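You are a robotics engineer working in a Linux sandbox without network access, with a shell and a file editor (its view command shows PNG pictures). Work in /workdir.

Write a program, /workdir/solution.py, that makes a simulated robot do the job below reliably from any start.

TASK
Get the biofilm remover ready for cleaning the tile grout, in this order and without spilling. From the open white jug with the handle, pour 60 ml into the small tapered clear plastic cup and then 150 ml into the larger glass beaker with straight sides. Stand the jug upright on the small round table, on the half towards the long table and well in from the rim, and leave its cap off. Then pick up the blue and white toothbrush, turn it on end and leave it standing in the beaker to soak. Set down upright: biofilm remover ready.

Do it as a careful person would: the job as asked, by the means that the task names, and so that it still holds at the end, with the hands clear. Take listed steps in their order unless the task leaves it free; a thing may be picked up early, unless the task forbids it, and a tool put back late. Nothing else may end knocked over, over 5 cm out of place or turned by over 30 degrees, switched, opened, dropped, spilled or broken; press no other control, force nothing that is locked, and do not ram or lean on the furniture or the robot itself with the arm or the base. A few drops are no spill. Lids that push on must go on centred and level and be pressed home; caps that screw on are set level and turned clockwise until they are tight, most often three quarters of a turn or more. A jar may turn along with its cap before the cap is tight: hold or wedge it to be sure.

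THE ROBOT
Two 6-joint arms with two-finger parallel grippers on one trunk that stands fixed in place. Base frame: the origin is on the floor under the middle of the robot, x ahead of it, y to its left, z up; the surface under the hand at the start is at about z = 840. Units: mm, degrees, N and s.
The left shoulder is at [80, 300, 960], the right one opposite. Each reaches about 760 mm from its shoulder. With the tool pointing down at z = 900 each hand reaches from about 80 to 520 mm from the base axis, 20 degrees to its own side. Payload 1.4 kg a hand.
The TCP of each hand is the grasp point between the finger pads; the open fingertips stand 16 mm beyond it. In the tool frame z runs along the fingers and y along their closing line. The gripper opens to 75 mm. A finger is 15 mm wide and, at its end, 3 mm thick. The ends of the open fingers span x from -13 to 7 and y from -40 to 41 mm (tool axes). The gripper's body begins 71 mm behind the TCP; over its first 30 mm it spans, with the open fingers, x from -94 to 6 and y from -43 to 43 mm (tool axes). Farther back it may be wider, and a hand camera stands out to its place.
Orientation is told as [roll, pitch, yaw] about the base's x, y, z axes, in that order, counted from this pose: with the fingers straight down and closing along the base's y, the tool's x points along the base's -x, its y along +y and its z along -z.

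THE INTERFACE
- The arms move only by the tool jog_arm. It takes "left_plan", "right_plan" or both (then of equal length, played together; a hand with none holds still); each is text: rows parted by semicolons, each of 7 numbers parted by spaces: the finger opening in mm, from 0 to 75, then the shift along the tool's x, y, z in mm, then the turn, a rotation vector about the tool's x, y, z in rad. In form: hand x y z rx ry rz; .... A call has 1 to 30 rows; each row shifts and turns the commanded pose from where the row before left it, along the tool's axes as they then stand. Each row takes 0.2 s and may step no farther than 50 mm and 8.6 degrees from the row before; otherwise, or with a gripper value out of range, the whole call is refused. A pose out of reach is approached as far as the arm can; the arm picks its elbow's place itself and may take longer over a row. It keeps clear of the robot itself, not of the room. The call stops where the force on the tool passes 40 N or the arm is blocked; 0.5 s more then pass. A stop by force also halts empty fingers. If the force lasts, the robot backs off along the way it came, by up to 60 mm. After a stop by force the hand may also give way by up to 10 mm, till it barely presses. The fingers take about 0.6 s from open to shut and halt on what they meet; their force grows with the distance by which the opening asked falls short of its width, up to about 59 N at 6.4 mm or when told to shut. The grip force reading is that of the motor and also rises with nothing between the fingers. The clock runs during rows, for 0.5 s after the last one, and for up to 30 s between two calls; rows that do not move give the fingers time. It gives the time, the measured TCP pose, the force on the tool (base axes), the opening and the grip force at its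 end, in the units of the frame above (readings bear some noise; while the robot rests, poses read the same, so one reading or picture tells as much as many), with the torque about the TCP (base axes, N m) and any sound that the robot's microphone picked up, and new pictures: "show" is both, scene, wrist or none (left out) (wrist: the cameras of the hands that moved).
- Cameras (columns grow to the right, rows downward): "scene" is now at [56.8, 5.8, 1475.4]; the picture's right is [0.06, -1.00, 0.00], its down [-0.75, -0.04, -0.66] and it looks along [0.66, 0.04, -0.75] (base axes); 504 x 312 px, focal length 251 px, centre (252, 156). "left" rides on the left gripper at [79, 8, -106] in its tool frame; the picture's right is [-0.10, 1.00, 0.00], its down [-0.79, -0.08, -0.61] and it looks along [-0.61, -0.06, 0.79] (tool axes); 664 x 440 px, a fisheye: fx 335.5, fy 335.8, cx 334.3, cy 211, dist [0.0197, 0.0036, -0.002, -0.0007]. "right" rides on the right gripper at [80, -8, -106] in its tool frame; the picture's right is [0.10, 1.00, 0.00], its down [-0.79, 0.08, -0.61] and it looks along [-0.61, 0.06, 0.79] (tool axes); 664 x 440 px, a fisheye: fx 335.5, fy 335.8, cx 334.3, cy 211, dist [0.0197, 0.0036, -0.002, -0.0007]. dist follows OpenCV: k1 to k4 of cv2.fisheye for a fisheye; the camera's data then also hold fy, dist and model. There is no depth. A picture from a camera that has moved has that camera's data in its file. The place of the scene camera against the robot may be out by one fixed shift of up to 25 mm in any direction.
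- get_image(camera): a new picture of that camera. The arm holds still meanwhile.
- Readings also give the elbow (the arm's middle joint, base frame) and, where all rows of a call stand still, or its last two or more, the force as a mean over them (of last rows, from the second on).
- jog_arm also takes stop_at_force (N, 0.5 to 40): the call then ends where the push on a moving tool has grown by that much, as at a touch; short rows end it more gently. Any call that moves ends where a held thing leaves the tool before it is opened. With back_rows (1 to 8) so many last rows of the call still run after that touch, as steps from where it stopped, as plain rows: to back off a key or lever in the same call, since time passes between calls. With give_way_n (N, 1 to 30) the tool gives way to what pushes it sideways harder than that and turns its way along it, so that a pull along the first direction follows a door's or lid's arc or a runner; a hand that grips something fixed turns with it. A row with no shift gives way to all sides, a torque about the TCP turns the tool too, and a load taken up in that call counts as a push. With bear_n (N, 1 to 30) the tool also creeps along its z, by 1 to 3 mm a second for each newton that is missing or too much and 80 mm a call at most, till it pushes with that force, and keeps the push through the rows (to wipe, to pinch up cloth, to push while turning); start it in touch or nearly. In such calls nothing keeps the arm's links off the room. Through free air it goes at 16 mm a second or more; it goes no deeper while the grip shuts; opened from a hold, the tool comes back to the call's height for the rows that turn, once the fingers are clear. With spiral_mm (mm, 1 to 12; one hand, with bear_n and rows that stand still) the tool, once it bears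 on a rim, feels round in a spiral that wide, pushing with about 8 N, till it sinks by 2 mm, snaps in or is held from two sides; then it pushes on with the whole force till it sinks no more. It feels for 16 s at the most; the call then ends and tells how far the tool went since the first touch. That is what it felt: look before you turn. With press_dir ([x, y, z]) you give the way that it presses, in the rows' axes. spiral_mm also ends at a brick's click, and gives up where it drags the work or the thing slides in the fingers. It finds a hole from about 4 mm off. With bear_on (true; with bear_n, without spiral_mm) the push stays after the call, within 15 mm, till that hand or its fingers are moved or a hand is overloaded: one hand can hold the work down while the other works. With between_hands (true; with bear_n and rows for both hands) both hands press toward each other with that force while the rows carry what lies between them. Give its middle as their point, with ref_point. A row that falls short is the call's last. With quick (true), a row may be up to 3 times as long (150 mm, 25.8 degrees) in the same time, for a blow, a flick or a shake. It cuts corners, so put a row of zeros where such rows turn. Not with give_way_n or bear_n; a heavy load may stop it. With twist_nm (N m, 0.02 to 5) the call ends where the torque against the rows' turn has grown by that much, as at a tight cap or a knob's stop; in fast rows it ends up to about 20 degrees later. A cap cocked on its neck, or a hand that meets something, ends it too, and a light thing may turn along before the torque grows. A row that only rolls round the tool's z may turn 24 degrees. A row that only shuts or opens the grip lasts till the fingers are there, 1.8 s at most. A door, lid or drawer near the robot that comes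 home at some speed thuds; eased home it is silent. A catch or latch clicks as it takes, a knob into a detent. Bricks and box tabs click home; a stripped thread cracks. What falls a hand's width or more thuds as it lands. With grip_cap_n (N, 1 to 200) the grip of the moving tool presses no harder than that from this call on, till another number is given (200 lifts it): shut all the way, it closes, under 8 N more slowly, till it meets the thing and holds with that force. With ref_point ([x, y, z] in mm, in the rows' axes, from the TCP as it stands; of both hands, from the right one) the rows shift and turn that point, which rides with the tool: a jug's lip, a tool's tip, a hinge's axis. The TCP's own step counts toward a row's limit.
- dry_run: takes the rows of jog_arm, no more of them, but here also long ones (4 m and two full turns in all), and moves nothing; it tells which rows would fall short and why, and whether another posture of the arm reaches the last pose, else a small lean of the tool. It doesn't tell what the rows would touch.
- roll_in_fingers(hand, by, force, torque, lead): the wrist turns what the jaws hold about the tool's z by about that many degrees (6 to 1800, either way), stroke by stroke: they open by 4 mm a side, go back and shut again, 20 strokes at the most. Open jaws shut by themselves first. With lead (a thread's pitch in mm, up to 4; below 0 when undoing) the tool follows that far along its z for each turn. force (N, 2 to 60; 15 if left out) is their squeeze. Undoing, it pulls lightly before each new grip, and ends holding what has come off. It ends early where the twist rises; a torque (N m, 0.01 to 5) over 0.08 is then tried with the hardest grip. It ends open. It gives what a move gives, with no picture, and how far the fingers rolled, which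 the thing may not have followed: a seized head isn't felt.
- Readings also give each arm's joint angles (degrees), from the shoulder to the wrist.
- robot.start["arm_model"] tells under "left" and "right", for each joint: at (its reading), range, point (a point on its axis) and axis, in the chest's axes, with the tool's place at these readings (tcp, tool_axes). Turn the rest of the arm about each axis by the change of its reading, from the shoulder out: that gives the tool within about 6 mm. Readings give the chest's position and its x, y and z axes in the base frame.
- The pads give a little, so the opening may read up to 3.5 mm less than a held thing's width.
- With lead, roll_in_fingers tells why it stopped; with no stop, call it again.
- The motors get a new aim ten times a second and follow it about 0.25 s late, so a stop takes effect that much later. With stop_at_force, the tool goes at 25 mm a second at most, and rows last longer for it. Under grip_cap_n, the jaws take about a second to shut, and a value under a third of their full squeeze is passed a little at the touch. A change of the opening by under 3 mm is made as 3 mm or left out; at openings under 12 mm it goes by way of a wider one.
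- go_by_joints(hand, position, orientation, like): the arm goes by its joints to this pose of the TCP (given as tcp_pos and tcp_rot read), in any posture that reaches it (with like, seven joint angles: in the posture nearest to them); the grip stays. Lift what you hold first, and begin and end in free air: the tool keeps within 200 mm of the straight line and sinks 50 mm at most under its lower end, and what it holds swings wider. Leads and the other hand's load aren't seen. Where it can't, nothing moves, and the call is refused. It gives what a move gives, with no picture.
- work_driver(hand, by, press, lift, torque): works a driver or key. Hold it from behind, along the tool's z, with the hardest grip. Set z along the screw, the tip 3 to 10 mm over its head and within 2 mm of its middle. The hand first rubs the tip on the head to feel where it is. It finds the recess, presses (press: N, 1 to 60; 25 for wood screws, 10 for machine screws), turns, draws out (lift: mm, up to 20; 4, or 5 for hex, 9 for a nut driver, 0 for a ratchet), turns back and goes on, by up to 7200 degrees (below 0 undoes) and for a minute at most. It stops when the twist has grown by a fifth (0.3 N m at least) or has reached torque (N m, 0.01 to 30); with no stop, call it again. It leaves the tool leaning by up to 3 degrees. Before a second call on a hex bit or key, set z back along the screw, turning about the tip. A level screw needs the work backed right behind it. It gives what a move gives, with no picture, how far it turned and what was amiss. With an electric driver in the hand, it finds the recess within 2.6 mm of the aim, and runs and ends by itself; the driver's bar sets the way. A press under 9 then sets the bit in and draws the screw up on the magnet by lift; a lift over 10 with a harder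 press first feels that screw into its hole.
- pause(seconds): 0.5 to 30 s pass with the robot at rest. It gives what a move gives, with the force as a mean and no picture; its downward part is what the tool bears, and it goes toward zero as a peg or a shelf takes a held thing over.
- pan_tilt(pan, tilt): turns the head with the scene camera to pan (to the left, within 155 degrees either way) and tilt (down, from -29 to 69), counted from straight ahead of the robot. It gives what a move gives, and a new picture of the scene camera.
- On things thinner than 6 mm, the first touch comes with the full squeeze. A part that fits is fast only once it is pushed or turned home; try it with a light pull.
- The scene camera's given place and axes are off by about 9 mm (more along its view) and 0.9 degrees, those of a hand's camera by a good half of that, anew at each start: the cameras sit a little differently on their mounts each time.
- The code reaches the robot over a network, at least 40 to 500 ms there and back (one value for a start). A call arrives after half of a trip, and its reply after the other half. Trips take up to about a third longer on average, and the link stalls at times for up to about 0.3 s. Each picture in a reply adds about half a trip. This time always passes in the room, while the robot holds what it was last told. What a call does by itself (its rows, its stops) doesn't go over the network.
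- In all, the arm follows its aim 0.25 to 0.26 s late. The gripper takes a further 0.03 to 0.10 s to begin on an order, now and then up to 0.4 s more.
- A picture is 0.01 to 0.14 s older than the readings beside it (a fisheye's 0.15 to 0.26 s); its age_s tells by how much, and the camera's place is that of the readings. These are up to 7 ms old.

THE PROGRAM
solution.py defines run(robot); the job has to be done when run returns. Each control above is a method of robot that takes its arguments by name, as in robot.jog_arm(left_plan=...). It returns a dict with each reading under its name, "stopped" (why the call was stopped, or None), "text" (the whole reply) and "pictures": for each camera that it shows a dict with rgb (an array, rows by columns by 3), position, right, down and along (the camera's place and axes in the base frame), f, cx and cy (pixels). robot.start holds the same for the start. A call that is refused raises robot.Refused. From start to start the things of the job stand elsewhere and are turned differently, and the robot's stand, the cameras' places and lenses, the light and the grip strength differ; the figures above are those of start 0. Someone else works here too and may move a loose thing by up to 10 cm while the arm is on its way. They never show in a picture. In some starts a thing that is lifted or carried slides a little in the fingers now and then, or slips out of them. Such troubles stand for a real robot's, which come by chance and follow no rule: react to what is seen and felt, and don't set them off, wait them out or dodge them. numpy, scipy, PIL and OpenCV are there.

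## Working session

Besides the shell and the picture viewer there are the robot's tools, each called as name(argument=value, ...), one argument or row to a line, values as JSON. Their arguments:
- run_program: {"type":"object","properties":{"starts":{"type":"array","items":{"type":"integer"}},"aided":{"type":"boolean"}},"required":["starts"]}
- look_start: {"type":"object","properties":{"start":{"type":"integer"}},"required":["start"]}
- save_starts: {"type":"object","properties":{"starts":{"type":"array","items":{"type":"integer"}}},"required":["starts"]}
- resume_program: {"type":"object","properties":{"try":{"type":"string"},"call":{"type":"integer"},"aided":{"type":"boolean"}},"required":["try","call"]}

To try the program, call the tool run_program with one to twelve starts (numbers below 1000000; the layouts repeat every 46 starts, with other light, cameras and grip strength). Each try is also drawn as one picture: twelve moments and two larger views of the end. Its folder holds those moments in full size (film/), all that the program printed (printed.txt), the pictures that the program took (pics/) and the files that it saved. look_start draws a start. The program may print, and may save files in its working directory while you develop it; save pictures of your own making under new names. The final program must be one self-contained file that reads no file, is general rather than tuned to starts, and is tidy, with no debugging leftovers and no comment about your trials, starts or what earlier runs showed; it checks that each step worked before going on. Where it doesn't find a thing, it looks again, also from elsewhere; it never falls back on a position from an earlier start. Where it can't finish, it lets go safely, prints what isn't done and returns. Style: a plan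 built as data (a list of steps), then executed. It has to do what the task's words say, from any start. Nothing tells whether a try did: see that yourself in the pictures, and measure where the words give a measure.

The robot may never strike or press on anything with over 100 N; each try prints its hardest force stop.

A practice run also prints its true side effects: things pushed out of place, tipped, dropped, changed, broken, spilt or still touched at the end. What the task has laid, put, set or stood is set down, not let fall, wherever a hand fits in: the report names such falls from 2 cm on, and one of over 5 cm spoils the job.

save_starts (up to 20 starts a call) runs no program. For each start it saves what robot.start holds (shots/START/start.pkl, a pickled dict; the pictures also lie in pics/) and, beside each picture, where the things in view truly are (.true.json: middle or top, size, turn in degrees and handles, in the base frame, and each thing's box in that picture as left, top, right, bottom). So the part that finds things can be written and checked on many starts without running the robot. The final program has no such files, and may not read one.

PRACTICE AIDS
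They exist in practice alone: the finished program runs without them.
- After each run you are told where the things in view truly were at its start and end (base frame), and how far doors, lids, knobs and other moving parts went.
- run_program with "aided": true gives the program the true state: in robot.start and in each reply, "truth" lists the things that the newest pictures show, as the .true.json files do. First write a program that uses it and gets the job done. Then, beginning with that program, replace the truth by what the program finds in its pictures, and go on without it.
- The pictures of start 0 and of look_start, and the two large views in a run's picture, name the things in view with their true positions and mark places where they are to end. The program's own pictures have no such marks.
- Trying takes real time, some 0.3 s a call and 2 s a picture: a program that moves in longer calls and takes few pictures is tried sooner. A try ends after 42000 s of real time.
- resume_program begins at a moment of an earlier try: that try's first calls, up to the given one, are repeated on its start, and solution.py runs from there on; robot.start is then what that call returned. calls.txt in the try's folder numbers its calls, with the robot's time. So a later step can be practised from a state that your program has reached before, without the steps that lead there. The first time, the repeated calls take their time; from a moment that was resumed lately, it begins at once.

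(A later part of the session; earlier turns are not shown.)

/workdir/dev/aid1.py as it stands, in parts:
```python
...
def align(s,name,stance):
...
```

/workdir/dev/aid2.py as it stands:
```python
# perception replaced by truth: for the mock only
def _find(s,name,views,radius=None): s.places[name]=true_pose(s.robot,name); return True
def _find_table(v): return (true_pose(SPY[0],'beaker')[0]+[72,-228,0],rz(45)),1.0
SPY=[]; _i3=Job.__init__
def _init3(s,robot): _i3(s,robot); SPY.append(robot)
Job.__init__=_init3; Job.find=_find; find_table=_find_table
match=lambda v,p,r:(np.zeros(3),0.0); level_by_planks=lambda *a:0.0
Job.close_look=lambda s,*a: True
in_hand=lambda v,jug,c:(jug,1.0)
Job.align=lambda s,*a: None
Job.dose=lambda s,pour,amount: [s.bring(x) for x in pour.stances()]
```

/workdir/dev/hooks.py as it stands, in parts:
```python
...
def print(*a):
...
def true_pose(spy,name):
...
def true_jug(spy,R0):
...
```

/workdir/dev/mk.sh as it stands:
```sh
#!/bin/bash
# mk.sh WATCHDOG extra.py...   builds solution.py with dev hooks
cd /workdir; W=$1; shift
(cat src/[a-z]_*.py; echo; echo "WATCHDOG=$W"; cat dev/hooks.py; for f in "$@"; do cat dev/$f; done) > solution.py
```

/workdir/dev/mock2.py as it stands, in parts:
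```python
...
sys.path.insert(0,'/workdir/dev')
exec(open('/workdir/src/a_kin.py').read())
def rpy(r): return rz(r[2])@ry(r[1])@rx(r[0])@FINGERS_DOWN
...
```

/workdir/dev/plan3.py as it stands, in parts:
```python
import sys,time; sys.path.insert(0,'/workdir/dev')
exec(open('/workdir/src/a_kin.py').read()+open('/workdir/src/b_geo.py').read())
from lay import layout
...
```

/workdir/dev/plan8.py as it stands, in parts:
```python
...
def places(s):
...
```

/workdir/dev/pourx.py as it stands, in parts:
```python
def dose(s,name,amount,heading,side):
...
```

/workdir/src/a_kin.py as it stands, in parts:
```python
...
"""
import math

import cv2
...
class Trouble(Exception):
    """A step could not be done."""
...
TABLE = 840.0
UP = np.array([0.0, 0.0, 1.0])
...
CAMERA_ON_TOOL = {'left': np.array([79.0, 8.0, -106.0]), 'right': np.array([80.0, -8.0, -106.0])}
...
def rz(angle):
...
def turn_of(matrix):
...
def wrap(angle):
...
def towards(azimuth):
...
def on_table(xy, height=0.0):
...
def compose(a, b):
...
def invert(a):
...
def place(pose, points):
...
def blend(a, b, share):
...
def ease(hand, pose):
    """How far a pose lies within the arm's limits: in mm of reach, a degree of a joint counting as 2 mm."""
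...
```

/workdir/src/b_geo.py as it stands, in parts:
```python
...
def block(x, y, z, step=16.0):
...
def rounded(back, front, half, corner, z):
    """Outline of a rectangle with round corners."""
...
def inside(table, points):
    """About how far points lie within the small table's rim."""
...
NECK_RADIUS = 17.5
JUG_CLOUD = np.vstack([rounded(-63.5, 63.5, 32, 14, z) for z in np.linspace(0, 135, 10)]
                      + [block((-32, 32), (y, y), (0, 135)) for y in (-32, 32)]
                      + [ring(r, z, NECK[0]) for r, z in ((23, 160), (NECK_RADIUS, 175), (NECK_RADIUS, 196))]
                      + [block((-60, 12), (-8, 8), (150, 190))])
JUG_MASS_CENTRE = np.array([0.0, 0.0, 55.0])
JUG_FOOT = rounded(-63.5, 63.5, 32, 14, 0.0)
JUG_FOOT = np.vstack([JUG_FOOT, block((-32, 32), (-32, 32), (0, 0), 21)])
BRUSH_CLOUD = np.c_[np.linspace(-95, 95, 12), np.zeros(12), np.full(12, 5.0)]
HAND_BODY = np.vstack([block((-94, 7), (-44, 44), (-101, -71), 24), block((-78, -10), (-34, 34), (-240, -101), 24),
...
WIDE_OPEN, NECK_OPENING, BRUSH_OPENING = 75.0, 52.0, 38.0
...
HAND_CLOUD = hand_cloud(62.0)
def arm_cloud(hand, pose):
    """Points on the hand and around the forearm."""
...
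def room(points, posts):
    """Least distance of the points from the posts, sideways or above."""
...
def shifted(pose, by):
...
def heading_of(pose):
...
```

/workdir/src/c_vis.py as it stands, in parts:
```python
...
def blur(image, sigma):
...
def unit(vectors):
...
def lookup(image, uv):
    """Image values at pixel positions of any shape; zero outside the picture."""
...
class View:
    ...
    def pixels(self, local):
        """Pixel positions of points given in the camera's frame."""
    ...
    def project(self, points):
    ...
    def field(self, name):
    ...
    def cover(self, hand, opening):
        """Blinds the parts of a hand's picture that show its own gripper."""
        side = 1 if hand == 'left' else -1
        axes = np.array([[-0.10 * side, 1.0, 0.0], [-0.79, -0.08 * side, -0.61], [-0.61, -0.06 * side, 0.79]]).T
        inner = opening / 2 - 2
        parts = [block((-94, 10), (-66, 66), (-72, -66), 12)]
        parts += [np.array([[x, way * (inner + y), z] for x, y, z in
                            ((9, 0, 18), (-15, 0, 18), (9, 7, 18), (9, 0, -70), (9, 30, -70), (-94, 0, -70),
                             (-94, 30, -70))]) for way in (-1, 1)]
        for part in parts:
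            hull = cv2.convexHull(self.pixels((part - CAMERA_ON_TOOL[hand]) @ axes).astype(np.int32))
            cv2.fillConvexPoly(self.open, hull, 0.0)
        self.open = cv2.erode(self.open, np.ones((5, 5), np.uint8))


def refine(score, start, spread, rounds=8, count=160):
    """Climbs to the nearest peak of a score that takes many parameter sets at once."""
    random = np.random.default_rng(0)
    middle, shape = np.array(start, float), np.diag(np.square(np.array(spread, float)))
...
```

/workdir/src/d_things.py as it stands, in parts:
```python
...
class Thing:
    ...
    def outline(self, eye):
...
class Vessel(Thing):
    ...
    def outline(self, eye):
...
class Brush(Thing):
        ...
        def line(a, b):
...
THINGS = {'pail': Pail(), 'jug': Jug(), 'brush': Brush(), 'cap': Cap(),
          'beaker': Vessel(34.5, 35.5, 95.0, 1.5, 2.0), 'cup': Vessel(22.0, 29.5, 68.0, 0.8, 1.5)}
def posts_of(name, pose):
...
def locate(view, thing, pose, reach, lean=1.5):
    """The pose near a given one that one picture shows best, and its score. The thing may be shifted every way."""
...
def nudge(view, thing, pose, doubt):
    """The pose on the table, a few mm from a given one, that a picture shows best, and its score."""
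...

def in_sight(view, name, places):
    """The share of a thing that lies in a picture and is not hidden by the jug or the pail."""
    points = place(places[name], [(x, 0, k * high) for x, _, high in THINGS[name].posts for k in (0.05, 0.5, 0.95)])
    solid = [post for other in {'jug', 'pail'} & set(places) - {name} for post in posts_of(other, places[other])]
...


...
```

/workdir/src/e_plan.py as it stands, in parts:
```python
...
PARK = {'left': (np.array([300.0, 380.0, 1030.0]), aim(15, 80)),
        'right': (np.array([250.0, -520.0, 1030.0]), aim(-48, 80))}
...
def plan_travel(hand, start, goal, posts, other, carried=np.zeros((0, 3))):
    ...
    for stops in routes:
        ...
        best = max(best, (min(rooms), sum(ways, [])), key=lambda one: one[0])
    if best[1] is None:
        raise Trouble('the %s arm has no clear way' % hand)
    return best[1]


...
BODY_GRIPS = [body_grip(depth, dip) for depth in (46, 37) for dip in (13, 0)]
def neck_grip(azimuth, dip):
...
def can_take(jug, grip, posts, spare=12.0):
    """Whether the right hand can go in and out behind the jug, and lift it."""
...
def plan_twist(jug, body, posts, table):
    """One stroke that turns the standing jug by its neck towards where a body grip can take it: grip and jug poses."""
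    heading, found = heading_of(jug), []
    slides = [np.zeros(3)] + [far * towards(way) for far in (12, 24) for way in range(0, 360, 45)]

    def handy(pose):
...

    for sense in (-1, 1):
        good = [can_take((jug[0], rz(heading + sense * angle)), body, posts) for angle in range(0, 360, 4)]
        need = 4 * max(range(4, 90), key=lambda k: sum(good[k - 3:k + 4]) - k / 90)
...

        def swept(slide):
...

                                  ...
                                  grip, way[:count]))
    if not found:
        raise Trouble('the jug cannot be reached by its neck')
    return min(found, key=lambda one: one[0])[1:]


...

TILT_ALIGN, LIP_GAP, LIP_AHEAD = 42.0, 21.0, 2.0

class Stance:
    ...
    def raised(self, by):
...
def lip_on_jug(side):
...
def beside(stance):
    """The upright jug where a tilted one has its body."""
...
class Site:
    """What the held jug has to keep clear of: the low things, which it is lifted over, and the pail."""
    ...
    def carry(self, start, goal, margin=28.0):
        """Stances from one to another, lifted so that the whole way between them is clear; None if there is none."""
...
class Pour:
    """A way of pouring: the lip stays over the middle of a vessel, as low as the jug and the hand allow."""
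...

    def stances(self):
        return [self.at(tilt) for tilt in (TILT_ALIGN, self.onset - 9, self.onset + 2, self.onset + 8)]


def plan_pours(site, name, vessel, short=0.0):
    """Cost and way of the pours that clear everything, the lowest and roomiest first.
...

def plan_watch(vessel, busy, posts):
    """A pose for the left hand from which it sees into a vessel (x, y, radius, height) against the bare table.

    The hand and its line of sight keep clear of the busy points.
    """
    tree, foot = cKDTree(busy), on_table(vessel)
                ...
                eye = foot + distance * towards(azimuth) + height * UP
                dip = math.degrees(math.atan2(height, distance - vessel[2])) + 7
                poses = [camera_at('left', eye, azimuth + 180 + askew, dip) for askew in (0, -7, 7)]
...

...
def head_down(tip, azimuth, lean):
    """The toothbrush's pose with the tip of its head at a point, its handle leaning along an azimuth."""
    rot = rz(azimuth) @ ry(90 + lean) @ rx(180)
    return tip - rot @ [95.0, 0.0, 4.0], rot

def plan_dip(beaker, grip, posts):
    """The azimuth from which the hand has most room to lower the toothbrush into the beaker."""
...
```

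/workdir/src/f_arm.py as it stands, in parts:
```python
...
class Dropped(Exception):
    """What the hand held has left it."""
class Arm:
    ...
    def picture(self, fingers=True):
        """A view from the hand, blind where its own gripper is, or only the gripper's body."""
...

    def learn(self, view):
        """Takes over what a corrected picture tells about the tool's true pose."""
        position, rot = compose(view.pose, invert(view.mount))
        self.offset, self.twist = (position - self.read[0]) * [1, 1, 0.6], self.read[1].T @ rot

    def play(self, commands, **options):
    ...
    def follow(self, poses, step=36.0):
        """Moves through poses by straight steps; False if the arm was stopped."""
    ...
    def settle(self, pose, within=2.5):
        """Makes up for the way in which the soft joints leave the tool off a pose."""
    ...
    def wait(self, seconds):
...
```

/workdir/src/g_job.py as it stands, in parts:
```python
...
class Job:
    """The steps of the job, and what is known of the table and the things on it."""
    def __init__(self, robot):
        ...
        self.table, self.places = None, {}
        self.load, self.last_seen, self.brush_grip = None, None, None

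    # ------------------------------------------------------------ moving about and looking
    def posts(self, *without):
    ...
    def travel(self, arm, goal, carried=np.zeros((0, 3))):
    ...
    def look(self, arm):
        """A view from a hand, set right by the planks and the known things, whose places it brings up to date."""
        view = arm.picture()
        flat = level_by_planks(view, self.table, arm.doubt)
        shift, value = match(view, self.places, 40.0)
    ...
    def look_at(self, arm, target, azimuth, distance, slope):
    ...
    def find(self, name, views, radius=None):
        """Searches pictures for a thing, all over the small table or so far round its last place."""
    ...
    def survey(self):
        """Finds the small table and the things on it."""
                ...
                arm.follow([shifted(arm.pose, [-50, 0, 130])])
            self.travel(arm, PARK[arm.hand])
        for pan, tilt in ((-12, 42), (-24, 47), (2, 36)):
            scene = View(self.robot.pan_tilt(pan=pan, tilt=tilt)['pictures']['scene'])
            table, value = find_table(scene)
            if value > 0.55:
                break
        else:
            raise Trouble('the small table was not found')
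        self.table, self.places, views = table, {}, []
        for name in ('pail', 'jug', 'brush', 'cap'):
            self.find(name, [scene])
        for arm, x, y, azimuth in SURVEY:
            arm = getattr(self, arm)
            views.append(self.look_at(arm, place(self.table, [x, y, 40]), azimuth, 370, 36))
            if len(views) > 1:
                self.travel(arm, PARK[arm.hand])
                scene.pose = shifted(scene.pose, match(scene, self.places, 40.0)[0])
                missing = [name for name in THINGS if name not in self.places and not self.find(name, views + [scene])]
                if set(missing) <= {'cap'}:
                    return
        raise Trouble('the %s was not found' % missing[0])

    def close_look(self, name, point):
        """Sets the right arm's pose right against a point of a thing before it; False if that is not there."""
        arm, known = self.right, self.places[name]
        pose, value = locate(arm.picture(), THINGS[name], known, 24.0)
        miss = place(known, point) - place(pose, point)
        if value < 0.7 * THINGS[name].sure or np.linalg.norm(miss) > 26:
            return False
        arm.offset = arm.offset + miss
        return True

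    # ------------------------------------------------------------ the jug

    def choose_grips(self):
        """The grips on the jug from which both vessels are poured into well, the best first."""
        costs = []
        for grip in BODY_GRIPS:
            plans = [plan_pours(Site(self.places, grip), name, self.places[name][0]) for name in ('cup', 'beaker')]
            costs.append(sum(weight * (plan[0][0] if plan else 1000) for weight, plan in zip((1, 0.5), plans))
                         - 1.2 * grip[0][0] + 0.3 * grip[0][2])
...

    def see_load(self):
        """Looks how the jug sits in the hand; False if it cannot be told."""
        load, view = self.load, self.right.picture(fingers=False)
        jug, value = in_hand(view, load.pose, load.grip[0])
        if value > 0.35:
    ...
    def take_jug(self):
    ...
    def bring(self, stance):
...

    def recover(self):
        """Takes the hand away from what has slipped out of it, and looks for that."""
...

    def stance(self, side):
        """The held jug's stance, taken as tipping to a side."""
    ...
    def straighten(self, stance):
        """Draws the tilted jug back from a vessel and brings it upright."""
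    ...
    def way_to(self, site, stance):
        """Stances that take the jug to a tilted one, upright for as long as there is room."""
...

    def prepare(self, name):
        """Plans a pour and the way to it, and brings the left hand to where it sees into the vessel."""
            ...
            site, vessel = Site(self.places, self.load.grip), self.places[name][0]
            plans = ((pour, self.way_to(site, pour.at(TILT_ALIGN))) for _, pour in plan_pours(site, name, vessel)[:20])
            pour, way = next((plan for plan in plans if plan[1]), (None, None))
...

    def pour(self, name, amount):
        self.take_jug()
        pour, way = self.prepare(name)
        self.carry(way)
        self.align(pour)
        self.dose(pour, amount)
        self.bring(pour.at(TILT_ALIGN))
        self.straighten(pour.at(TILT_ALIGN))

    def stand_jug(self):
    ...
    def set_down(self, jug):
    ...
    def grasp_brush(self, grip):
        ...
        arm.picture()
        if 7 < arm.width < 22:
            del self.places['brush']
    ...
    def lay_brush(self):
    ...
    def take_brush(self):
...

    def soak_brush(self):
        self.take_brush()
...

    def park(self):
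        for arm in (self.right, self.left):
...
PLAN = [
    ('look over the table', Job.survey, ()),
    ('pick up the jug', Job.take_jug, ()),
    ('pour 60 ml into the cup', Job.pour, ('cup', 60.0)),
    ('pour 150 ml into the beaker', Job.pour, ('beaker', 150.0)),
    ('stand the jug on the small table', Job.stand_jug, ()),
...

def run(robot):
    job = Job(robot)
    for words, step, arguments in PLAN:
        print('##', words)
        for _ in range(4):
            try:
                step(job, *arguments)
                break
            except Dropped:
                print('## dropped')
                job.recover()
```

```bash
cd /workdir; python3 - <<'E'
p='src/c_vis.py'; s=open(p).read()
s=s.replace('''        for part in parts:
            hull = cv2.convexHull(self.pixels((part - CAMERA_ON_TOOL[hand]) @ axes).astype(np.int32))
            cv2.fillConvexPoly(self.open, hull, 0.0)
        self.open = cv2.erode(self.open, np.ones((5, 5), np.uint8))
''','''        for part in parts:
            self.blind(self.pixels((part - CAMERA_ON_TOOL[hand]) @ axes))

    def blind(self, uv):
        hull = cv2.convexHull(uv.astype(np.int32))
        cv2.fillConvexPoly(self.open, hull, 0.0)
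        cv2.polylines(self.open, [hull], True, 0.0, 5)
        self.fields = {}
''')
open(p,'w').write(s)

p='src/b_geo.py'; s=open(p).read()
s=s.replace('''JUG_CLOUD = np.vstack([rounded(-63.5, 63.5, 32, 14, z) for z in np.linspace(0, 135, 10)]
                      + [block((-32, 32), (y, y), (0, 135)) for y in (-32, 32)]
''','''JUG_BODY = np.vstack([rounded(-63.5, 63.5, 32, 14, z) for z in np.linspace(0, 135, 10)])
JUG_CLOUD = np.vstack([JUG_BODY] + [block((-32, 32), (y, y), (0, 135)) for y in (-32, 32)]
''')
s=s.replace("BRUSH_CLOUD =","BRUSH_TIP = np.array([95.0, 0.0, 4.0])\nBRUSH_CLOUD =")
open(p,'w').write(s)

p='src/e_plan.py'; s=open(p).read()
s=s.replace("return tip - rot @ [95.0, 0.0, 4.0], rot","return tip - rot @ BRUSH_TIP, rot")
s=s.replace("TILT_ALIGN, LIP_GAP, LIP_AHEAD = 42.0, 21.0, 2.0","LIP_GAP, LIP_AHEAD = 21.0, 2.0")
s=s.replace('''    def stances(self):
        return [self.at(tilt) for tilt in (TILT_ALIGN, self.onset - 9, self.onset + 2, self.onset + 8)]
''','''    def poised(self):
        """Half tilted and a little high, where the holding hand's camera sees the vessel too."""
        stance = self.at(44.0)
        return stance.raised(max(0.0, self.lip[2] + 25 - stance.lip[2]))

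    def stances(self):
        return [self.poised()] + [self.at(self.onset + more) for more in (-9, 2, 8)]
''')
open(p,'w').write(s)

p='src/d_things.py'; s=open(p).read()
s=s.replace('''def in_sight(view''','''def fuse(sightings, doubt):
    """The shift that agrees best with sightings (shift, line of sight, doubt across it, doubt along it)."""
    weight, total = np.eye(3) / doubt ** 2, np.zeros(3)
    for shift, sight, across, along in sightings:
        deep = np.outer(unit(sight), unit(sight))
        one = (np.eye(3) - deep) / across ** 2 + deep / along ** 2
        weight, total = weight + one, total + one @ shift
    return np.linalg.solve(weight, total)


def in_sight(view''')
open(p,'w').write(s)

p='src/g_job.py'; s=open(p).read()
s=s.replace("pour.at(TILT_ALIGN)","pour.poised()")
s=s.replace('''        self.load, self.last_seen, self.brush_grip = None, None, None
''','''        self.load, self.last_seen, self.side, self.brush_grip = None, None, 90.0, None
        self.poured = {'cup': 0.0, 'beaker': 0.0}
''')
s=s.replace('''    def see_load(self):
        """Looks how the jug sits in the hand; False if it cannot be told."""
        load, view = self.load, self.right.picture(fingers=False)
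''','''    def see_load(self, view=None):
        """Looks how the jug sits in the hand; False if it cannot be told."""
        load, view = self.load, view or self.right.picture(fingers=False)
''')
s=s.replace('''    def pour(self, name, amount):
        self.take_jug()
        pour, way = self.prepare(name)
        self.carry(way)
        self.align(pour)
        self.dose(pour, amount)
        self.bring(pour.poised())
        self.straighten(pour.poised())
''','''    def sight_lip(self, pour, doubt):
        """Corrects the right arm's pose by where both hands' cameras see the jug against the vessel."""
        arm, vessel, sightings = self.right, THINGS[pour.name], []
        own, watch = arm.picture(fingers=False), self.left.picture()
        self.see_load(own)
        jug, known, lip = self.load.pose, self.places[pour.name], lip_on_jug(pour.side)
        pose, value = nudge(watch, vessel, known, 4.0)
        if value < 0.8 * vessel.sure:
            raise Trouble('the %s has left its place' % pour.name)
        watch.pose = shifted(watch.pose, known[0] - pose[0])
        self.left.offset = self.left.offset + known[0] - pose[0]
        seen, value = locate(watch, THINGS['jug'], jug, 2.5 * doubt, 2.0)
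        if value > 0.7 * THINGS['jug'].sure:
            sightings.append((place(seen, lip) - place(jug, lip), place(jug, lip) - watch.pose[0], 2.0, 8.0))
        else:
            seen = jug
        own.cover('right', arm.width)
        own.blind(own.project(place(jug, JUG_BODY)))
        share = np.mean(lookup(own.open, own.project(place(known, vessel.outline(own.pose[0] - known[0])[:, :3]))))
        if share > 0.25:
            pose, value = locate(own, vessel, known, 2.5 * doubt)
            if value > vessel.sure * share:
                middle = [0, 0, 0.7 * vessel.height]
                sightings.append((place(known, middle) - place(pose, middle), place(known, middle) - own.pose[0], 3.5, 20.0))
        if not sightings:
            raise Trouble('the jug is not seen over the ' + pour.name)
        rot, shift = blend(jug, seen, 0.7)[1], fuse(sightings, doubt)
        arm.correct(compose((place(jug, lip) + shift - rot @ lip, rot), self.load.grip))
        return watch

    def pour(self, name, amount):
        self.take_jug()
        pour, way = self.prepare(name)
        self.side = pour.side
        self.carry(way[:-1])
        for stance, doubt in ((way[-1], 12.0), (pour.poised(), 5.0), (pour.at(pour.onset - 10), 5.0)):
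            self.bring(stance)
            watch = self.sight_lip(pour, doubt)
        self.dose(pour, amount, watch)
        self.bring(pour.poised())
        self.straighten(pour.poised())
''')
s=s.replace('''        arm.picture()
        if 7 < arm.width < 22:''','''        if 7 < arm.width < 22:''')
old=s[s.index("    def soak_brush(self):"):s.index("    def park(self):")]
new='''    def sight_brush(self):
        """Corrects the toothbrush's place in the hand by where the left hand's camera sees it."""
        view, brush = self.left.picture(), compose(self.right.pose, invert(self.brush_grip))
        seen, value = locate(view, THINGS['brush'], brush, 32.0, 4.0)
        if value < 0.6 * THINGS['brush'].sure:
            return False
        tip = place(brush, BRUSH_TIP)
        self.right.offset = self.right.offset + fuse([(place(seen, BRUSH_TIP) - tip, tip - view.pose[0], 3.0, 12.0)], 15.0)
        return True

    def brush_stands(self):
        """Whether the left hand's camera sees the toothbrush's blue grip over the beaker."""
        view, beaker = self.left.picture(), self.places['beaker'][0]
        poses = [head_down(beaker - out * towards(azimuth) + 3 * UP, azimuth, lean)
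                 for azimuth in range(0, 360, 6) for out, lean in ((28, 32), (14, 25), (0, 18))]
        grips = np.array([place(pose, block((-70, -30), (0, 0), (4, 4), 5)[::4]) for pose in poses])
        return lookup(blur(view.field('blue'), 2.5), view.project(grips)).mean(1).max() > 0.3

    def soak_brush(self):
        self.take_brush()
        arm, grip, beaker = self.right, self.brush_grip, self.places['beaker'][0]
        azimuth = plan_dip(beaker, grip, self.posts())

        def at(high, lean=0.0):
            return compose(head_down(self.places['beaker'][0] + high * UP, azimuth, lean), grip)

        busy = np.vstack([arm_cloud('right', shifted(at(high), -back * towards(azimuth)))
                          for high in (0, 120) for back in (0, 80)])
        self.watch('beaker', busy, 35.0)
        self.travel(arm, shifted(at(135), -50 * towards(azimuth)), place(invert(grip), BRUSH_CLOUD))
        arm.follow([at(122)], 15)
        for high in (122, 116):
            arm.settle(at(high))
            self.sight_brush()
        if not 7 < arm.width < 22:
            raise Dropped()
        arm.settle(at(116))
        arm.shift([at(50)])
        arm.settle(at(50))
        arm.shift([at(8), at(-6, 8)], 8)
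        self.brush_grip = None
        arm.grip(BRUSH_OPENING + 12)
        arm.follow([shifted(at(10, 4), -70 * towards(azimuth))], 12)
        if not self.brush_stands():
            raise Trouble('the toothbrush does not stand in the beaker')

    # ------------------------------------------------------------ the end, and setbacks

'''
s=s.replace(old,new)
old=s[s.index("    def prepare(self, name):"):s.index("    def sight_lip(")]
new='''    def watch(self, name, busy, lower=45.0):
        """Brings the left hand to where it sees into a vessel, clear of the busy points."""
        for _ in range(3):
            vessel = self.places[name][0]
            self.travel(self.left, plan_watch(posts_of(name, self.places[name])[0], busy, self.posts(), lower))
            if self.find(name, [self.look(self.left)], 125):
                return
            if not self.find(name, [self.look_at(self.left, vessel + 30 * UP, -45, 340, 36)]):
                break
        raise Trouble('the %s was not found again' % name)

    def prepare(self, name):
        """Plans a pour and the way to it, and sets the left hand to watch it."""
        for _ in range(3):
            site, vessel = Site(self.places, self.load.grip), self.places[name][0]
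            plans = ((pour, self.way_to(site, pour.poised())) for _, pour in plan_pours(site, name, vessel)[:20])
            pour, way = next((plan for plan in plans if plan[1]), (None, None))
            if pour is None:
                raise Trouble('there is no way to pour into the ' + name)
            self.watch(name, np.vstack([np.vstack([place(stance.pose(), JUG_CLOUD),
                                                   arm_cloud('right', compose(stance.pose(), site.grip))])
                                        for stance in pour.stances() + way]))
            moved = self.places[name][0] - vessel
            if np.linalg.norm(moved) < 12:
                return Pour(Site(self.places, self.load.grip), name, pour.spot + moved, pour.heading, pour.side), way
        raise Trouble('the %s does not stay in its place' % name)

'''
s=s.replace(old,new).replace("lower=45.0","raised=7.0").replace("self.posts(), lower)","self.posts(), raised)").replace("self.watch('beaker', busy, 35.0)","self.watch('beaker', busy, 0.0)")
old=s[s.index("    def recover(self):"):s.index("    def stance(self, side):")]
s=s.replace(old,'')
s=s.replace('''            self.travel(arm, PARK[arm.hand])


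# Views''','''            self.travel(arm, PARK[arm.hand])

    def let_go(self):
        """Takes the hand away from what has slipped out of it."""
        arm = self.right
        arm.wait(1.0)
        arm.command = arm.read
        if self.load:
            self.places['jug'] = (on_table(place(self.last_seen, JUG_MASS_CENTRE)), rz(heading_of(self.last_seen)))
            arm.grip(WIDE_OPEN)
            arm.follow([shifted(arm.pose, 20 * UP - 100 * unit(arm.pose[1][:, 2] * [1, 1, 0]))], 15)
        self.load, self.brush_grip = None, None

    def put_down(self):
        """Sets down whatever the right hand holds: in a free place, or else where it is."""
        try:
            if self.load:
                if self.stance(self.side).tilt > 15:
                    self.straighten(self.stance(self.side))
                self.stand_jug()
            elif self.brush_grip is not None:
                self.lay_brush()
        except Dropped:
            self.let_go()
        except Trouble:
            if self.load:
                self.set_down(beside(self.stance(self.side)).pose())

    def attempt(self, step, arguments):
        """Does a step; after a slip or other trouble it frees the hand, looks over the table and tries again."""
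        troubles = 0
        for retry in range(6):
            try:
                if retry:
                    self.survey()
                return step(self, *arguments)
            except Dropped:
                self.let_go()
            except Trouble:
                troubles += 1
                self.put_down()
                if troubles > 2:
                    raise
        raise Trouble('things keep slipping from the hand')


# Views''')
s=s[:s.index("def run(robot):")]+'''def run(robot):
    job = Job(robot)
    for index, (words, step, arguments) in enumerate(PLAN):
        try:
            job.attempt(step, arguments)
        except (Trouble, Dropped, robot.Refused) as trouble:
            print('Stopped: %s. Not done: %s.' % (trouble, '; '.join(words for words, _, _ in PLAN[index:])))
            with contextlib.suppress(Trouble, Dropped, robot.Refused):
                job.put_down()
                job.park()
            return
    print('Biofilm remover ready: about %(cup).0f ml in the cup, %(beaker).0f ml in the beaker.' % job.poured)
'''
open(p,'w').write(s)

p='src/e_plan.py'; s=open(p).read()
s=s.replace("def plan_watch(vessel, busy, posts):","def plan_watch(vessel, busy, posts, lower):").replace("distance - vessel[2])) + 7","distance - vessel[2])) + lower")
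s=s.replace("    The hand and its line of sight keep clear of the busy points.\n","    The hand and its line of sight keep clear of the busy points; the fingers point so many degrees below that line.\n")
open(p,'w').write(s)
p='src/g_job.py'; s=open(p).read()
s=s.replace("raised=7.0","lower=7.0").replace("self.posts(), raised)","self.posts(), lower)")
open(p,'w').write(s)

p='src/a_kin.py'; s=open(p).read()
s=s.replace("import math\n","import contextlib\nimport math\nimport time\n")
open(p,'w').write(s)
p='src/f_arm.py'; s=open(p).read()
s=s.replace('''    def learn(self, view):
        """Takes over what a corrected picture tells about the tool's true pose."""
        position, rot = compose(view.pose, invert(view.mount))
        self.offset, self.twist = (position - self.read[0]) * [1, 1, 0.6], self.read[1].T @ rot
''','''    def correct(self, pose):
        self.offset, self.twist = pose[0] - self.read[0], self.read[1].T @ pose[1]

    def learn(self, view):
        """Takes over what a corrected picture tells about the tool's true pose."""
        self.correct(compose(view.pose, invert(view.mount)))
        self.offset[2] *= 0.6
''')
open(p,'w').write(s)
E
grep -n "def plan_watch" -A32 src/e_plan.py | head -5
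```

```text
280:def plan_watch(vessel, busy, posts, lower):
281-    """A pose for the left hand from which it sees into a vessel (x, y, radius, height) against the bare table.
282-
283-    The hand and its line of sight keep clear of the busy points; the fingers point so many degrees below that line.
284-    """
```

```bash
cd /workdir; python3 - <<'E'
p='src/e_plan.py'; s=open(p).read()
s=s.replace("def plan_watch(vessel, busy, posts, lower):","def plan_watch(vessel, busy, posts):").replace("distance - vessel[2])) + lower","distance - vessel[2])) + 7")
s=s.replace("; the fingers point so many degrees below that line.",".")
open(p,'w').write(s)
p='src/g_job.py'; s=open(p).read()
s=s.replace(", lower=7.0","").replace("self.posts(), lower)","self.posts())").replace("busy, 0.0)","busy)")
open(p,'w').write(s)
p='dev/aid2.py'; s=open(p).read()
s=s[:s.index("Job.align")]+'''nudge=lambda v,t,p,d:(p,1.0); locate=lambda v,t,p,*a:(p,1.0)
Job.brush_stands=lambda s: True
Job.dose=lambda s,pour,amount,watch: [s.bring(x) for x in pour.stances()[1:]]
'''
open(p,'w').write(s)
E
cat > dev/log1.py <<'E'
# logging of perception against the truth (where aided)
_J=[]; _i4=Job.__init__
def _init4(s,robot): _i4(s,robot); _J.append(s)
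Job.__init__=_init4
def _name(t): return [k for k,v in THINGS.items() if v is t][0]
def _err(name,pose):
    try: t=true_pose(_J[0].robot,name)
    except Exception: return ''
    return 'err %s %s'%((pose[0]-t[0])[:2],'' if THINGS[name].round else '%.0f'%wrap(heading_of(pose)-heading_of(t)))
def _wrap(name,say,owner=None):
    f=getattr(owner,name) if owner else globals()[name]
    def g(*a,**k):
        t=time.process_time(); r=f(*a,**k)
        try: print('      .',name,say(r,*a,**k),'cpu %.1f'%(time.process_time()-t))
        except Exception as e: print('      .',name,'log failed',repr(e))
        return r
    setattr(owner,name,g) if owner else globals().__setitem__(name,g)
_wrap('find_table',lambda r,v:'%s %.0f %.2f'%(r[0][0],heading_of(r[0]),r[1]))
_wrap('level_by_planks',lambda r,v,t,d:'%.2f turn %s shift %s'%(r,turn_of(v.pose[1]@v.reported[1].T),v.pose[0]-v.reported[0]))
_wrap('match',lambda r,*a:'%s %.2f'%r)
_wrap('nudge',lambda r,v,t,p,d:'%s %.2f moved %s %s'%(_name(t),r[1],(r[0][0]-p[0])[:2],_err(_name(t),r[0])))
_wrap('search',lambda r,v,t,*a:'%s %.2f %s'%(_name(t),r[1],_err(_name(t),r[0])))
_wrap('locate',lambda r,v,t,p,*a:'%s %.2f moved %s turn %s'%(_name(t),r[1],r[0][0]-p[0],'' if t.round else turn_of(r[0][1]@p[1].T)))
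_wrap('in_hand',lambda r,v,j,c:'%.2f moved %s turn %s'%(r[1],place(invert(j),place(r[0],c))-c,turn_of(j[1].T@r[0][1])))
_wrap('fuse',lambda r,s,d:'%s from %s'%(r,[x[0] for x in s]))
_wrap('find',lambda r,s,n,*a:'%s %s %s'%(n,r,_err(n,s.places[n]) if r else ''),Job)
_wrap('close_look',lambda r,s,*a:'%s offset %s'%(r,s.right.offset),Job)
_wrap('brush_stands',lambda r,s:r,Job)
def _lip(r,s,pour,doubt):
    if not s.robot.truth: return ''
    t=true_jug(s.robot,s.load.pose[1]); b=s.load.pose; l=lip_on_jug(pour.side); v=true_pose(s.robot,pour.name)[0]
    return '## LIP %s true lip-vessel %s believed-true %s tilt %.1f true %.1f turn err %s'%(pour.name,place(t,l)-v,place(b,l)-s.places[pour.name][0]-place(t,l)+v,s.stance(pour.side).tilt,math.degrees(math.acos(t[1][2,2])),turn_of(b[1]@t[1].T))
_wrap('sight_lip',_lip,Job)
_wrap('prepare',lambda r,s,n:'## PLAN %s side %d heading %.0f lip z %.0f onset %.1f grip %s'%(n,r[0].side,r[0].heading,r[0].lip[2]-TABLE,r[0].onset,s.load.grip[0]),Job)
_att=Job.attempt
def _att2(s,step,args): print('##',step.__name__,args); return _att(s,step,args)
Job.attempt=_att2
_ti=Trouble.__init__
def _ti2(s,*a): _ti(s,*a); print('## TROUBLE',*a)
Trouble.__init__=_ti2
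def _di(s,*a): print('## DROPPED')
Dropped.__init__=_di
E
cat > dev/dry.py <<'E'
# no pouring: tilts are kept at 50 degrees or less
Job.dose=lambda s,*a: None
_br=Job.bring
def _br2(s,stance):
    if stance.tilt>50: stance=s._pour.at(50.0)
    _br(s,stance)
Job.bring=_br2
_pr=Job.prepare
def _pr2(s,name): r=_pr(s,name); s._pour=r[0]; return r
Job.prepare=_pr2
E
dev/mk.sh 3000 aid2.py log1.py dry.py; (python3 dev/mock2.py $(seq 0 22) > /tmp/m1.txt 2>&1 &) ; python3 dev/mock2.py $(seq 23 45) > /tmp/m2.txt 2>&1; sleep 20; cat /tmp/m1.txt /tmp/m2.txt | cut -c1-150 | paste - - - | head -60; grep -l "TROUBLE\|DROPPED" /tmp/mock*/log.txt
```

```text
0 OK Biofilm remo## END @14	1 OK Biofilm remo## END @15	2 OK Biofilm remo## END @8
3 OK Biofilm remo## END @10	4 OK Biofilm remo## END @9	5 OK Biofilm remo## END @9
6 OK Biofilm remo## END @13	7 OK Biofilm remo## END @16	8 OK Biofilm remo## END @13
9 OK Biofilm remo## END @10	10 OK Biofilm remo## END @12	11 OK Biofilm remo## END @9
12 OK Biofilm remo## END @10	13 OK Biofilm remo## END @12	14 OK Biofilm remo## END @13
15 OK Biofilm remo## END @15	16 OK Biofilm remo## END @10	17 OK Biofilm remo## END @12
18 OK Biofilm remo## END @14	19 OK Biofilm remo## END @11	20 OK Biofilm remo## END @13
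21 OK Biofilm remo## END @11	22 OK Biofilm remo## END @14	23 OK Biofilm remo## END @13
24 OK Biofilm remo## END @14	25 OK Biofilm remo## END @15	26 OK 271 t=271.0 ## END @16
27 OK Biofilm remo## END @11	28 OK Biofilm remo## END @10	29 OK Biofilm remo## END @10
30 OK Biofilm remo## END @9	31 OK Biofilm remo## END @11	32 OK Biofilm remo## END @9
33 OK Biofilm remo## END @9	34 OK Biofilm remo## END @9	35 OK Biofilm remo## END @9
36 OK Biofilm remo## END @12	37 OK Biofilm remo## END @9	38 OK Biofilm remo## END @11
39 OK Biofilm remo## END @9	40 OK Biofilm remo## END @15	41 OK Biofilm remo## END @8
42 OK Biofilm remo## END @8	43 OK Biofilm remo## END @15	44 OK Biofilm remo## END @14
45 OK Biofilm remo## END @13		
/tmp/mock26/log.txt
```

```bash
cd /workdir; grep -n "##" /tmp/mock26/log.txt | cut -c1-170 | head -30; grep -n "TROUBLE" -B12 /tmp/mock26/log.txt | head -30 | cut -c1-150; python3 -c "
exec(open('dev/plan8.py').read().split('if __name__')[0]); P,t=places(26); print({k:(v[0][:2],round(heading_of(v))) for k,v in P.items()})"
```

```text
1:## survey () @0
24:## take_jug () @0
142:## TROUBLE the jug could not be picked up @7
280:## TROUBLE the jug could not be picked up @12
418:## TROUBLE the jug could not be picked up @16
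422:## END @16
130- 84 get_image {'camera': 'right'} see/look_at/look/picture @7
131-      . level_by_planks 0.00 turn [ 0. -0.  0.] shift [-0. -0.  0.] cpu 0.0 @7
132-      . match [0. 0. 0.] 0.00 cpu 0.0 @7
133-      . find jug True err [0. 0.] 0 cpu 0.0 @7
134- 85 t=85.0 jog_arm right travel/follow/play [626.1, -77.3, 1052.5] w 52.0 F [-0.7, -0.2, 0.9]  @7
135-      . close_look True offset [0. 0. 0.] cpu 0.0 @7
136- 86 t=86.0 jog_arm right shift/follow/play [658.4, -47.1, 1029.0] w 52.0 F [-0.7, -0.2, 0.9]  @7
137- 87 t=87.0 jog_arm right twist_jug/grip/play [658.4, -47.1, 1029.0] w 34 F [-0.7, -0.2, 0.9]  @7
138- 88 t=88.0 jog_arm right shift/follow/play [672.4, -48.0, 1029.0] w 34 F [-0.7, -0.2, 0.9]  @7
139- 89 t=89.0 jog_arm right twist_jug/follow/play [672.4, -48.0, 1029.0] w 34 F [-0.7, -0.2, 0.9]  @7
140- 90 t=90.0 jog_arm right twist_jug/grip/play [672.4, -48.0, 1029.0] w 58.0 F [-0.7, -0.2, 0.9]  @7
141- 91 t=91.0 jog_arm right twist_jug/follow/play [631.8, -65.3, 1052.5] w 58.0 F [-0.7, -0.2, 0.9]  @7
142:## TROUBLE the jug could not be picked up @7
--
268-173 get_image {'camera': 'right'} see/look_at/look/picture @12
269-      . level_by_planks 0.00 turn [ 0. -0.  0.] shift [ 0. -0.  0.] cpu 0.0 @12
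270-      . match [0. 0. 0.] 0.00 cpu 0.0 @12
271-      . find jug True err [0. 0.] 0 cpu 0.0 @12
272-174 t=174.0 jog_arm right travel/follow/play [631.8, -65.5, 1052.5] w 52.0 F [-0.7, -0.2, 0.9]  @12
273-      . close_look True offset [0. 0. 0.] cpu 0.0 @12
274-175 t=175.0 jog_arm right shift/follow/play [672.3, -48.2, 1029.0] w 52.0 F [-0.7, -0.2, 0.9]  @12
275-176 t=176.0 jog_arm right twist_jug/grip/play [672.3, -48.2, 1029.0] w 34 F [-0.7, -0.2, 0.9]  @12
276-177 t=177.0 jog_arm right shift/follow/play [658.4, -47.3, 1029.0] w 34 F [-0.7, -0.2, 0.9]  @12
277-178 t=178.0 jog_arm right twist_jug/follow/play [658.4, -47.3, 1029.0] w 34 F [-0.7, -0.2, 0.9]  @12
278-179 t=179.0 jog_arm right twist_jug/grip/play [658.4, -47.3, 1029.0] w 58.0 F [-0.7, -0.2, 0.9]  @12
279-180 t=180.0 jog_arm right twist_jug/follow/play [626.1, -77.5, 1052.5] w 58.0 F [-0.7, -0.2, 0.9]  @12
280:## TROUBLE the jug could not be picked up @12
--
406-262 get_image {'camera': 'right'} see/look_at/look/picture @16
407-      . level_by_planks 0.00 turn [-0.  0.  0.] shift [-0.  0.  0.] cpu 0.0 @16
{'pail': (array([ 823., -204.]), 0), 'jug': (array([663., -93.]), 89), 'beaker': (array([621.,  32.]), 0), 'cup': (array([750.,  16.]), 0), 'cap': (array([ 594., -297.]), 0), 'brush': (array([506., -74.]), -138)}
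```

```bash
cd /workdir; cat > /tmp/t.py <<'E'
exec(open('/workdir/dev/plan8.py').read().split("if __name__")[0])
P,table=places(26); posts=[p for n in P if n!='jug' for p in posts_of(n,P[n])]
for g in BODY_GRIPS:
    site=Site(P,g); print(g[0],[round(p[0][0]) if p else None for p in (plan_pours(site,n,P[n][0]) for n in('cup','beaker'))])
    for h in range(-40,100,10):
        jug=(P['jug'][0],rz(h)); poses = [shifted(compose(jug, g), -back * jug[1][:, 0]) for back in (0, 45, 90)]
        print('  %d:%.0f/%.0f'%(h,min(ease('right', pose) for pose in poses + [shifted(poses[0], 70 * UP)]),min(room(place(pose, HAND_CLOUD), posts) for pose in poses)),end='')
    print()
E
python3 /tmp/t.py; grep "twist_jug/follow" /tmp/mock26/log.txt | head -8
```

```text
[-17.5   0.  110.3] [265, 117]
  -40:-10/5  -30:29/14  -20:58/16  -10:80/16  0:96/16  10:97/16  20:95/16  30:99/44  40:94/46  50:76/35  60:52/11  70:22/11  80:-21/8  90:-111/-8
[-17.5   0.  122. ] [143, 117]
  -40:8/5  -30:30/5  -20:54/5  -10:60/5  0:53/5  10:49/5  20:48/7  30:49/45  40:54/47  50:62/34  60:49/0  70:25/0  80:3/0  90:-164/-7
[-26.5   0.  110.3] [230, 117]
  -40:-10/5  -30:32/12  -20:60/16  -10:85/16  0:104/16  10:96/16  20:94/16  30:97/44  40:101/49  50:80/34  60:55/11  70:24/11  80:-21/8  90:-115/-8
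[-26.5   0.  122. ] [132, 117]
  -40:6/5  -30:28/5  -20:52/5  -10:59/5  0:51/5  10:47/5  20:46/7  30:48/44  40:53/50  50:61/34  60:47/0  70:23/0  80:1/0  90:-164/-8
 17 t=17.0 jog_arm right twist_jug/follow/play [675.2, -54.7, 1029.0] w 34 F [-0.7, -0.2, 0.9]  @5
 19 t=19.0 jog_arm right twist_jug/follow/play [633.5, -69.1, 1052.5] w 58.0 F [-0.7, -0.2, 0.9]  @5
 26 t=26.0 jog_arm right twist_jug/follow/play [658.6, -47.3, 1029.0] w 34 F [-0.7, -0.2, 0.9]  @5
 28 t=28.0 jog_arm right twist_jug/follow/play [626.3, -77.4, 1052.5] w 58.0 F [-0.7, -0.2, 0.9]  @5
 35 t=35.0 jog_arm right twist_jug/follow/play [672.4, -48.2, 1029.0] w 34 F [-0.7, -0.2, 0.9]  @5
 37 t=37.0 jog_arm right twist_jug/follow/play [631.8, -65.5, 1052.5] w 58.0 F [-0.7, -0.2, 0.9]  @5
 44 t=44.0 jog_arm right twist_jug/follow/play [658.5, -47.3, 1029.0] w 34 F [-0.7, -0.2, 0.9]  @6
 46 t=46.0 jog_arm right twist_jug/follow/play [626.2, -77.4, 1052.5] w 58.0 F [-0.7, -0.2, 0.9]  @6
```

```bash
cd /workdir; python3 - <<'E'
p='src/e_plan.py'; s=open(p).read()
old=s[s.index("    for sense in (-1, 1):\n        good"):s.index("    if not found:\n        raise Trouble('the jug cannot be reached")]
new='''    grips = [(max(0.0, 50 - abs(abs(azimuth) - 90)) * weight + 5 * (dip < 30), neck_grip(azimuth, dip))
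             for dip, weight in ((38, 0.3), (28, 0.7)) for azimuth in range(-170, 181, 10)]
    grips = [(awkward, grip) for awkward, grip in grips if handy(compose(jug, grip))]
    for sense in (-1, 1):
        good = [can_take((jug[0], rz(heading + sense * angle)), body, posts) for angle in range(0, 360, 4)]
        need = 4 * max(range(4, 90), key=lambda k: sum(good[k - 3:k + 4]) - k / 90)
        for slide in slides:
            way = [(jug[0] + slide * min(1.0, angle / min(need, 50)), rz(heading + sense * angle))
                   for angle in np.linspace(0, need, need // 7 + 2)]
            feet = np.vstack([place(pose, JUG_FOOT) for pose in way[1:]])
            cost = (8 * max(0.0, 16 - min(room(feet, posts), inside(table, feet).min())) + np.linalg.norm(slide)
                    + 0.3 * need + 30 * (not can_take(way[-1], body, posts)))
            for awkward, grip in grips:
                if cost + awkward < best[0]:
                    count = next((k for k, pose in enumerate(way) if not handy(compose(pose, grip))), len(way))
                    left = need * (len(way) - count) / (len(way) - 1)
                    if count > 2:
                        best = min(best, (cost + awkward + left + 15 * (left > 15), grip, way[:count]), key=lambda one: one[0])
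'''
s=s.replace(old,new).replace("    heading, found = heading_of(jug), []\n    slides","    heading, best = heading_of(jug), (np.inf, None, None)\n    slides")
s=s.replace('''    if not found:
        raise Trouble('the jug cannot be reached by its neck')
    return min(found, key=lambda one: one[0])[1:]''','''    if best[1] is None:
        raise Trouble('the jug cannot be reached by its neck')
    return best[1:]''')
open(p,'w').write(s)
E
cat > dev/plan9.py <<'E'
exec(open('/workdir/dev/plan8.py').read().split("if __name__")[0])
for s in map(int,sys.argv[1:]) if sys.argv[1:] else range(46):
    P,table=places(s); posts=[p for n in P if n!='jug' for p in posts_of(n,P[n])]; jug=P['jug']; row=[]
    for g in BODY_GRIPS[:2]:
        jug=P['jug']; row.append('| %.0f'%heading_of(jug)); t=time.time()
        for k in range(6):
            if can_take(jug,g,posts): break
            try: gr,way=plan_twist(jug,g,posts,table)
            except Trouble: row.append('FAIL'); break
            feet=np.vstack([place(p,JUG_FOOT) for p in way[1:]])
            row.append('>%.0f(s%.0f r%.0f)'%(heading_of(way[-1]),np.linalg.norm(way[-1][0]-jug[0]),room(feet,posts))); jug=way[-1]
        row.append('%.0fs'%(time.time()-t))
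    print(s,*row)
E
python3 dev/plan9.py
```

```text
0 | 164 >75(s0 r22) 0s | 164 >70(s12 r22) >54(s0 r41) 1s
1 | -162 >80(s12 r17) >64(s0 r32) 1s | -162 >88(s12 r17) >52(s0 r27) 1s
2 | -177 >76(s24 r15) >60(s0 r47) 1s | -177 >93(s24 r15) >53(s0 r39) 1s
3 | 172 >117(s0 r47) >57(s0 r42) 1s | 172 >117(s0 r47) >57(s0 r42) 1s
4 | 71 0s | 71 >51(s0 r38) 0s
5 | 30 0s | 30 0s
6 | 39 0s | 39 0s
7 | -70 >-30(s0 r28) 0s | -70 >30(s12 r20) 0s
8 | -130 >-38(s24 r25) 1s | -130 >133(s12 r18) >51(s0 r18) 1s
9 | 145 >78(s24 r16) 0s | 145 >77(s24 r16) >57(s0 r43) 0s
10 | -47 >-27(s0 r27) 0s | -47 >13(s24 r22) 0s
11 | 7 0s | 7 0s
12 | 33 0s | 33 0s
13 | -135 >-59(s24 r18) >-35(s0 r19) 1s | -135 >131(s24 r19) >55(s0 r19) 1s
14 | 85 >57(s0 r53) 0s | 85 >49(s0 r52) 0s
15 | 101 >65(s0 r19) 0s | 101 >57(s0 r19) 0s
16 | -140 >-51(s0 r28) 1s | -140 >116(s0 r28) >40(s0 r28) 1s
17 | -137 >-44(s0 r24) 1s | -137 >121(s0 r24) >49(s0 r23) 1s
18 | 43 0s | 43 0s
19 | 19 0s | 19 0s
20 | 30 0s | 30 0s
21 | 60 0s | 60 0s
22 | 140 >56(s0 r27) 0s | 140 >44(s0 r26) 0s
23 | 30 0s | 30 0s
24 | -61 >-33(s0 r29) 1s | -61 >-1(s0 r28) 1s
25 | -113 >-25(s0 r19) 0s | -113 >-24(s0 r19) >32(s0 r19) 1s
26 | 89 >70(s0 r29) 0s | 89 >55(s17 r28) 0s
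27 | -115 >-41(s0 r34) 1s | -115 >-21(s0 r34) >15(s0 r40) 1s
28 | 107 >67(s0 r34) 0s | 107 >55(s0 r34) 0s
29 | -42 0s | -42 >10(s0 r43) 0s
30 | -31 0s | -31 >29(s0 r31) 0s
31 | -123 >-27(s24 r8) 1s | -123 >-15(s24 r8) >5(s12 r17) 1s
32 | 12 0s | 12 0s
33 | 92 >64(s0 r60) 0s | 92 >48(s0 r53) 0s
34 | -78 >-34(s0 r40) 1s | -78 >-18(s0 r40) 1s
35 | 46 0s | 46 0s
36 | 134 >58(s0 r25) 0s | 134 >54(s0 r25) 0s
37 | 22 0s | 22 0s
38 | 7 0s | 7 >27(s0 r33) 1s
39 | 168 >78(s0 r51) 1s | 168 >59(s0 r51) 1s
40 | 55 0s | 55 0s
41 | -44 0s | -44 >20(s0 r17) 0s
42 | -28 0s | -28 0s
43 | 52 0s | 52 0s
44 | -162 >-68(s0 r49) >-32(s0 r48) 2s | -162 >88(s0 r48) >56(s0 r57) 1s
45 | 41 0s | 41 0s
```

```bash
cd /workdir; dev/mk.sh 3000 aid2.py log1.py dry.py; python3 dev/mock2.py 26 | tail -3;  dev/mk.sh 2500 log1.py dry.py; timeout 300 python3 dev/mock2.py 12 | tail -12; grep -c . /tmp/mock12/log.txt; head -30 /tmp/mock12/log.txt | cut -c1-160
```

```text
26 OK Biofilm remo## END @8
12 OK  55 t=55.0 j## END @144
211
## survey () @0
  1 t=1.0 jog_arm left survey/follow/play [344.0, 299.0, 1017.8] w 75.0 F [-0.7, -0.1, -0.9]  @0
  2 t=2.0 jog_arm left travel/follow/play [300.0, 380.0, 1030.0] w 75.0 F [-0.7, -0.1, -0.9]  @0
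  3 t=3.0 jog_arm right survey/follow/play [347.3, -300.8, 1014.3] w 75.0 F [-0.7, -0.5, -0.2]  @0
  4 t=4.0 jog_arm right travel/follow/play [250.0, -520.0, 1030.0] w 75.0 F [-0.7, -0.5, -0.2]  @0
  5 t=5.0 pan_tilt right _att2/attempt/survey [250.0, -520.0, 1030.0] w 75.0 F [-0.7, -0.5, -0.2]  @0
      . level_by_planks 0.00 turn [0. 0. 0.] shift [0. 0. 0.] cpu 0.1 @0
      . find_table [877.1 258.2 840. ] -51 0.66 cpu 0.5 @0
      . search pail 0.26 err [-125.9  716.6]  cpu 0.2 @0
      . find pail False  cpu 0.2 @0
      . search jug 0.35 err [ 51.7 597.8] -175 cpu 1.5 @2
      . find jug False  cpu 1.5 @2
      . search brush 0.72 err [317.5 251.3] -82 cpu 1.9 @3
      . find brush True err [317.5 251.3] -82 cpu 1.9 @3
      . search cap 0.40 err [430.8 625.9]  cpu 0.0 @3
      . find cap True err [430.8 625.9]  cpu 0.0 @3
  6 t=6.0 jog_arm left travel/follow/play [599.6, 343.3, 1051.3] w 75.0 F [-0.7, -0.1, -0.9]  @4
  7 get_image {'camera': 'left'} survey/look_at/look/picture @4
      . level_by_planks 0.00 turn [-0.  0.  0.] shift [0. 0. 0.] cpu 0.0 @4
      . match [-0.1  0.   0. ] -0.00 cpu 0.1 @4
  8 t=8.0 jog_arm left travel/follow/play [619.1, 306.1, 1042.8] w 75.0 F [-0.7, -0.1, -0.9]  @4
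  9 get_image {'camera': 'left'} survey/look_at/look/picture @4
      . level_by_planks 0.00 turn [-0. -0.  0.] shift [ 0.  0. -0.] cpu 0.0 @4
      . match [-0.1  0.   0. ] -0.00 cpu 0.1 @4
 10 t=10.0 jog_arm left travel/follow/play [300.0, 380.0, 1030.0] w 75.0 F [-0.7, -0.1, -0.9]  @4
      . match [-0.5  0.1  0. ] 0.56 cpu 0.0 @4
      . search pail 0.27 err [102.5 757.2]  cpu 0.5 @4
      . find pail False  cpu 0.5 @4
      . search jug 0.22 err [643.6 342.7] 121 cpu 5.0 @9
      . find jug False  cpu 5.0 @9
```

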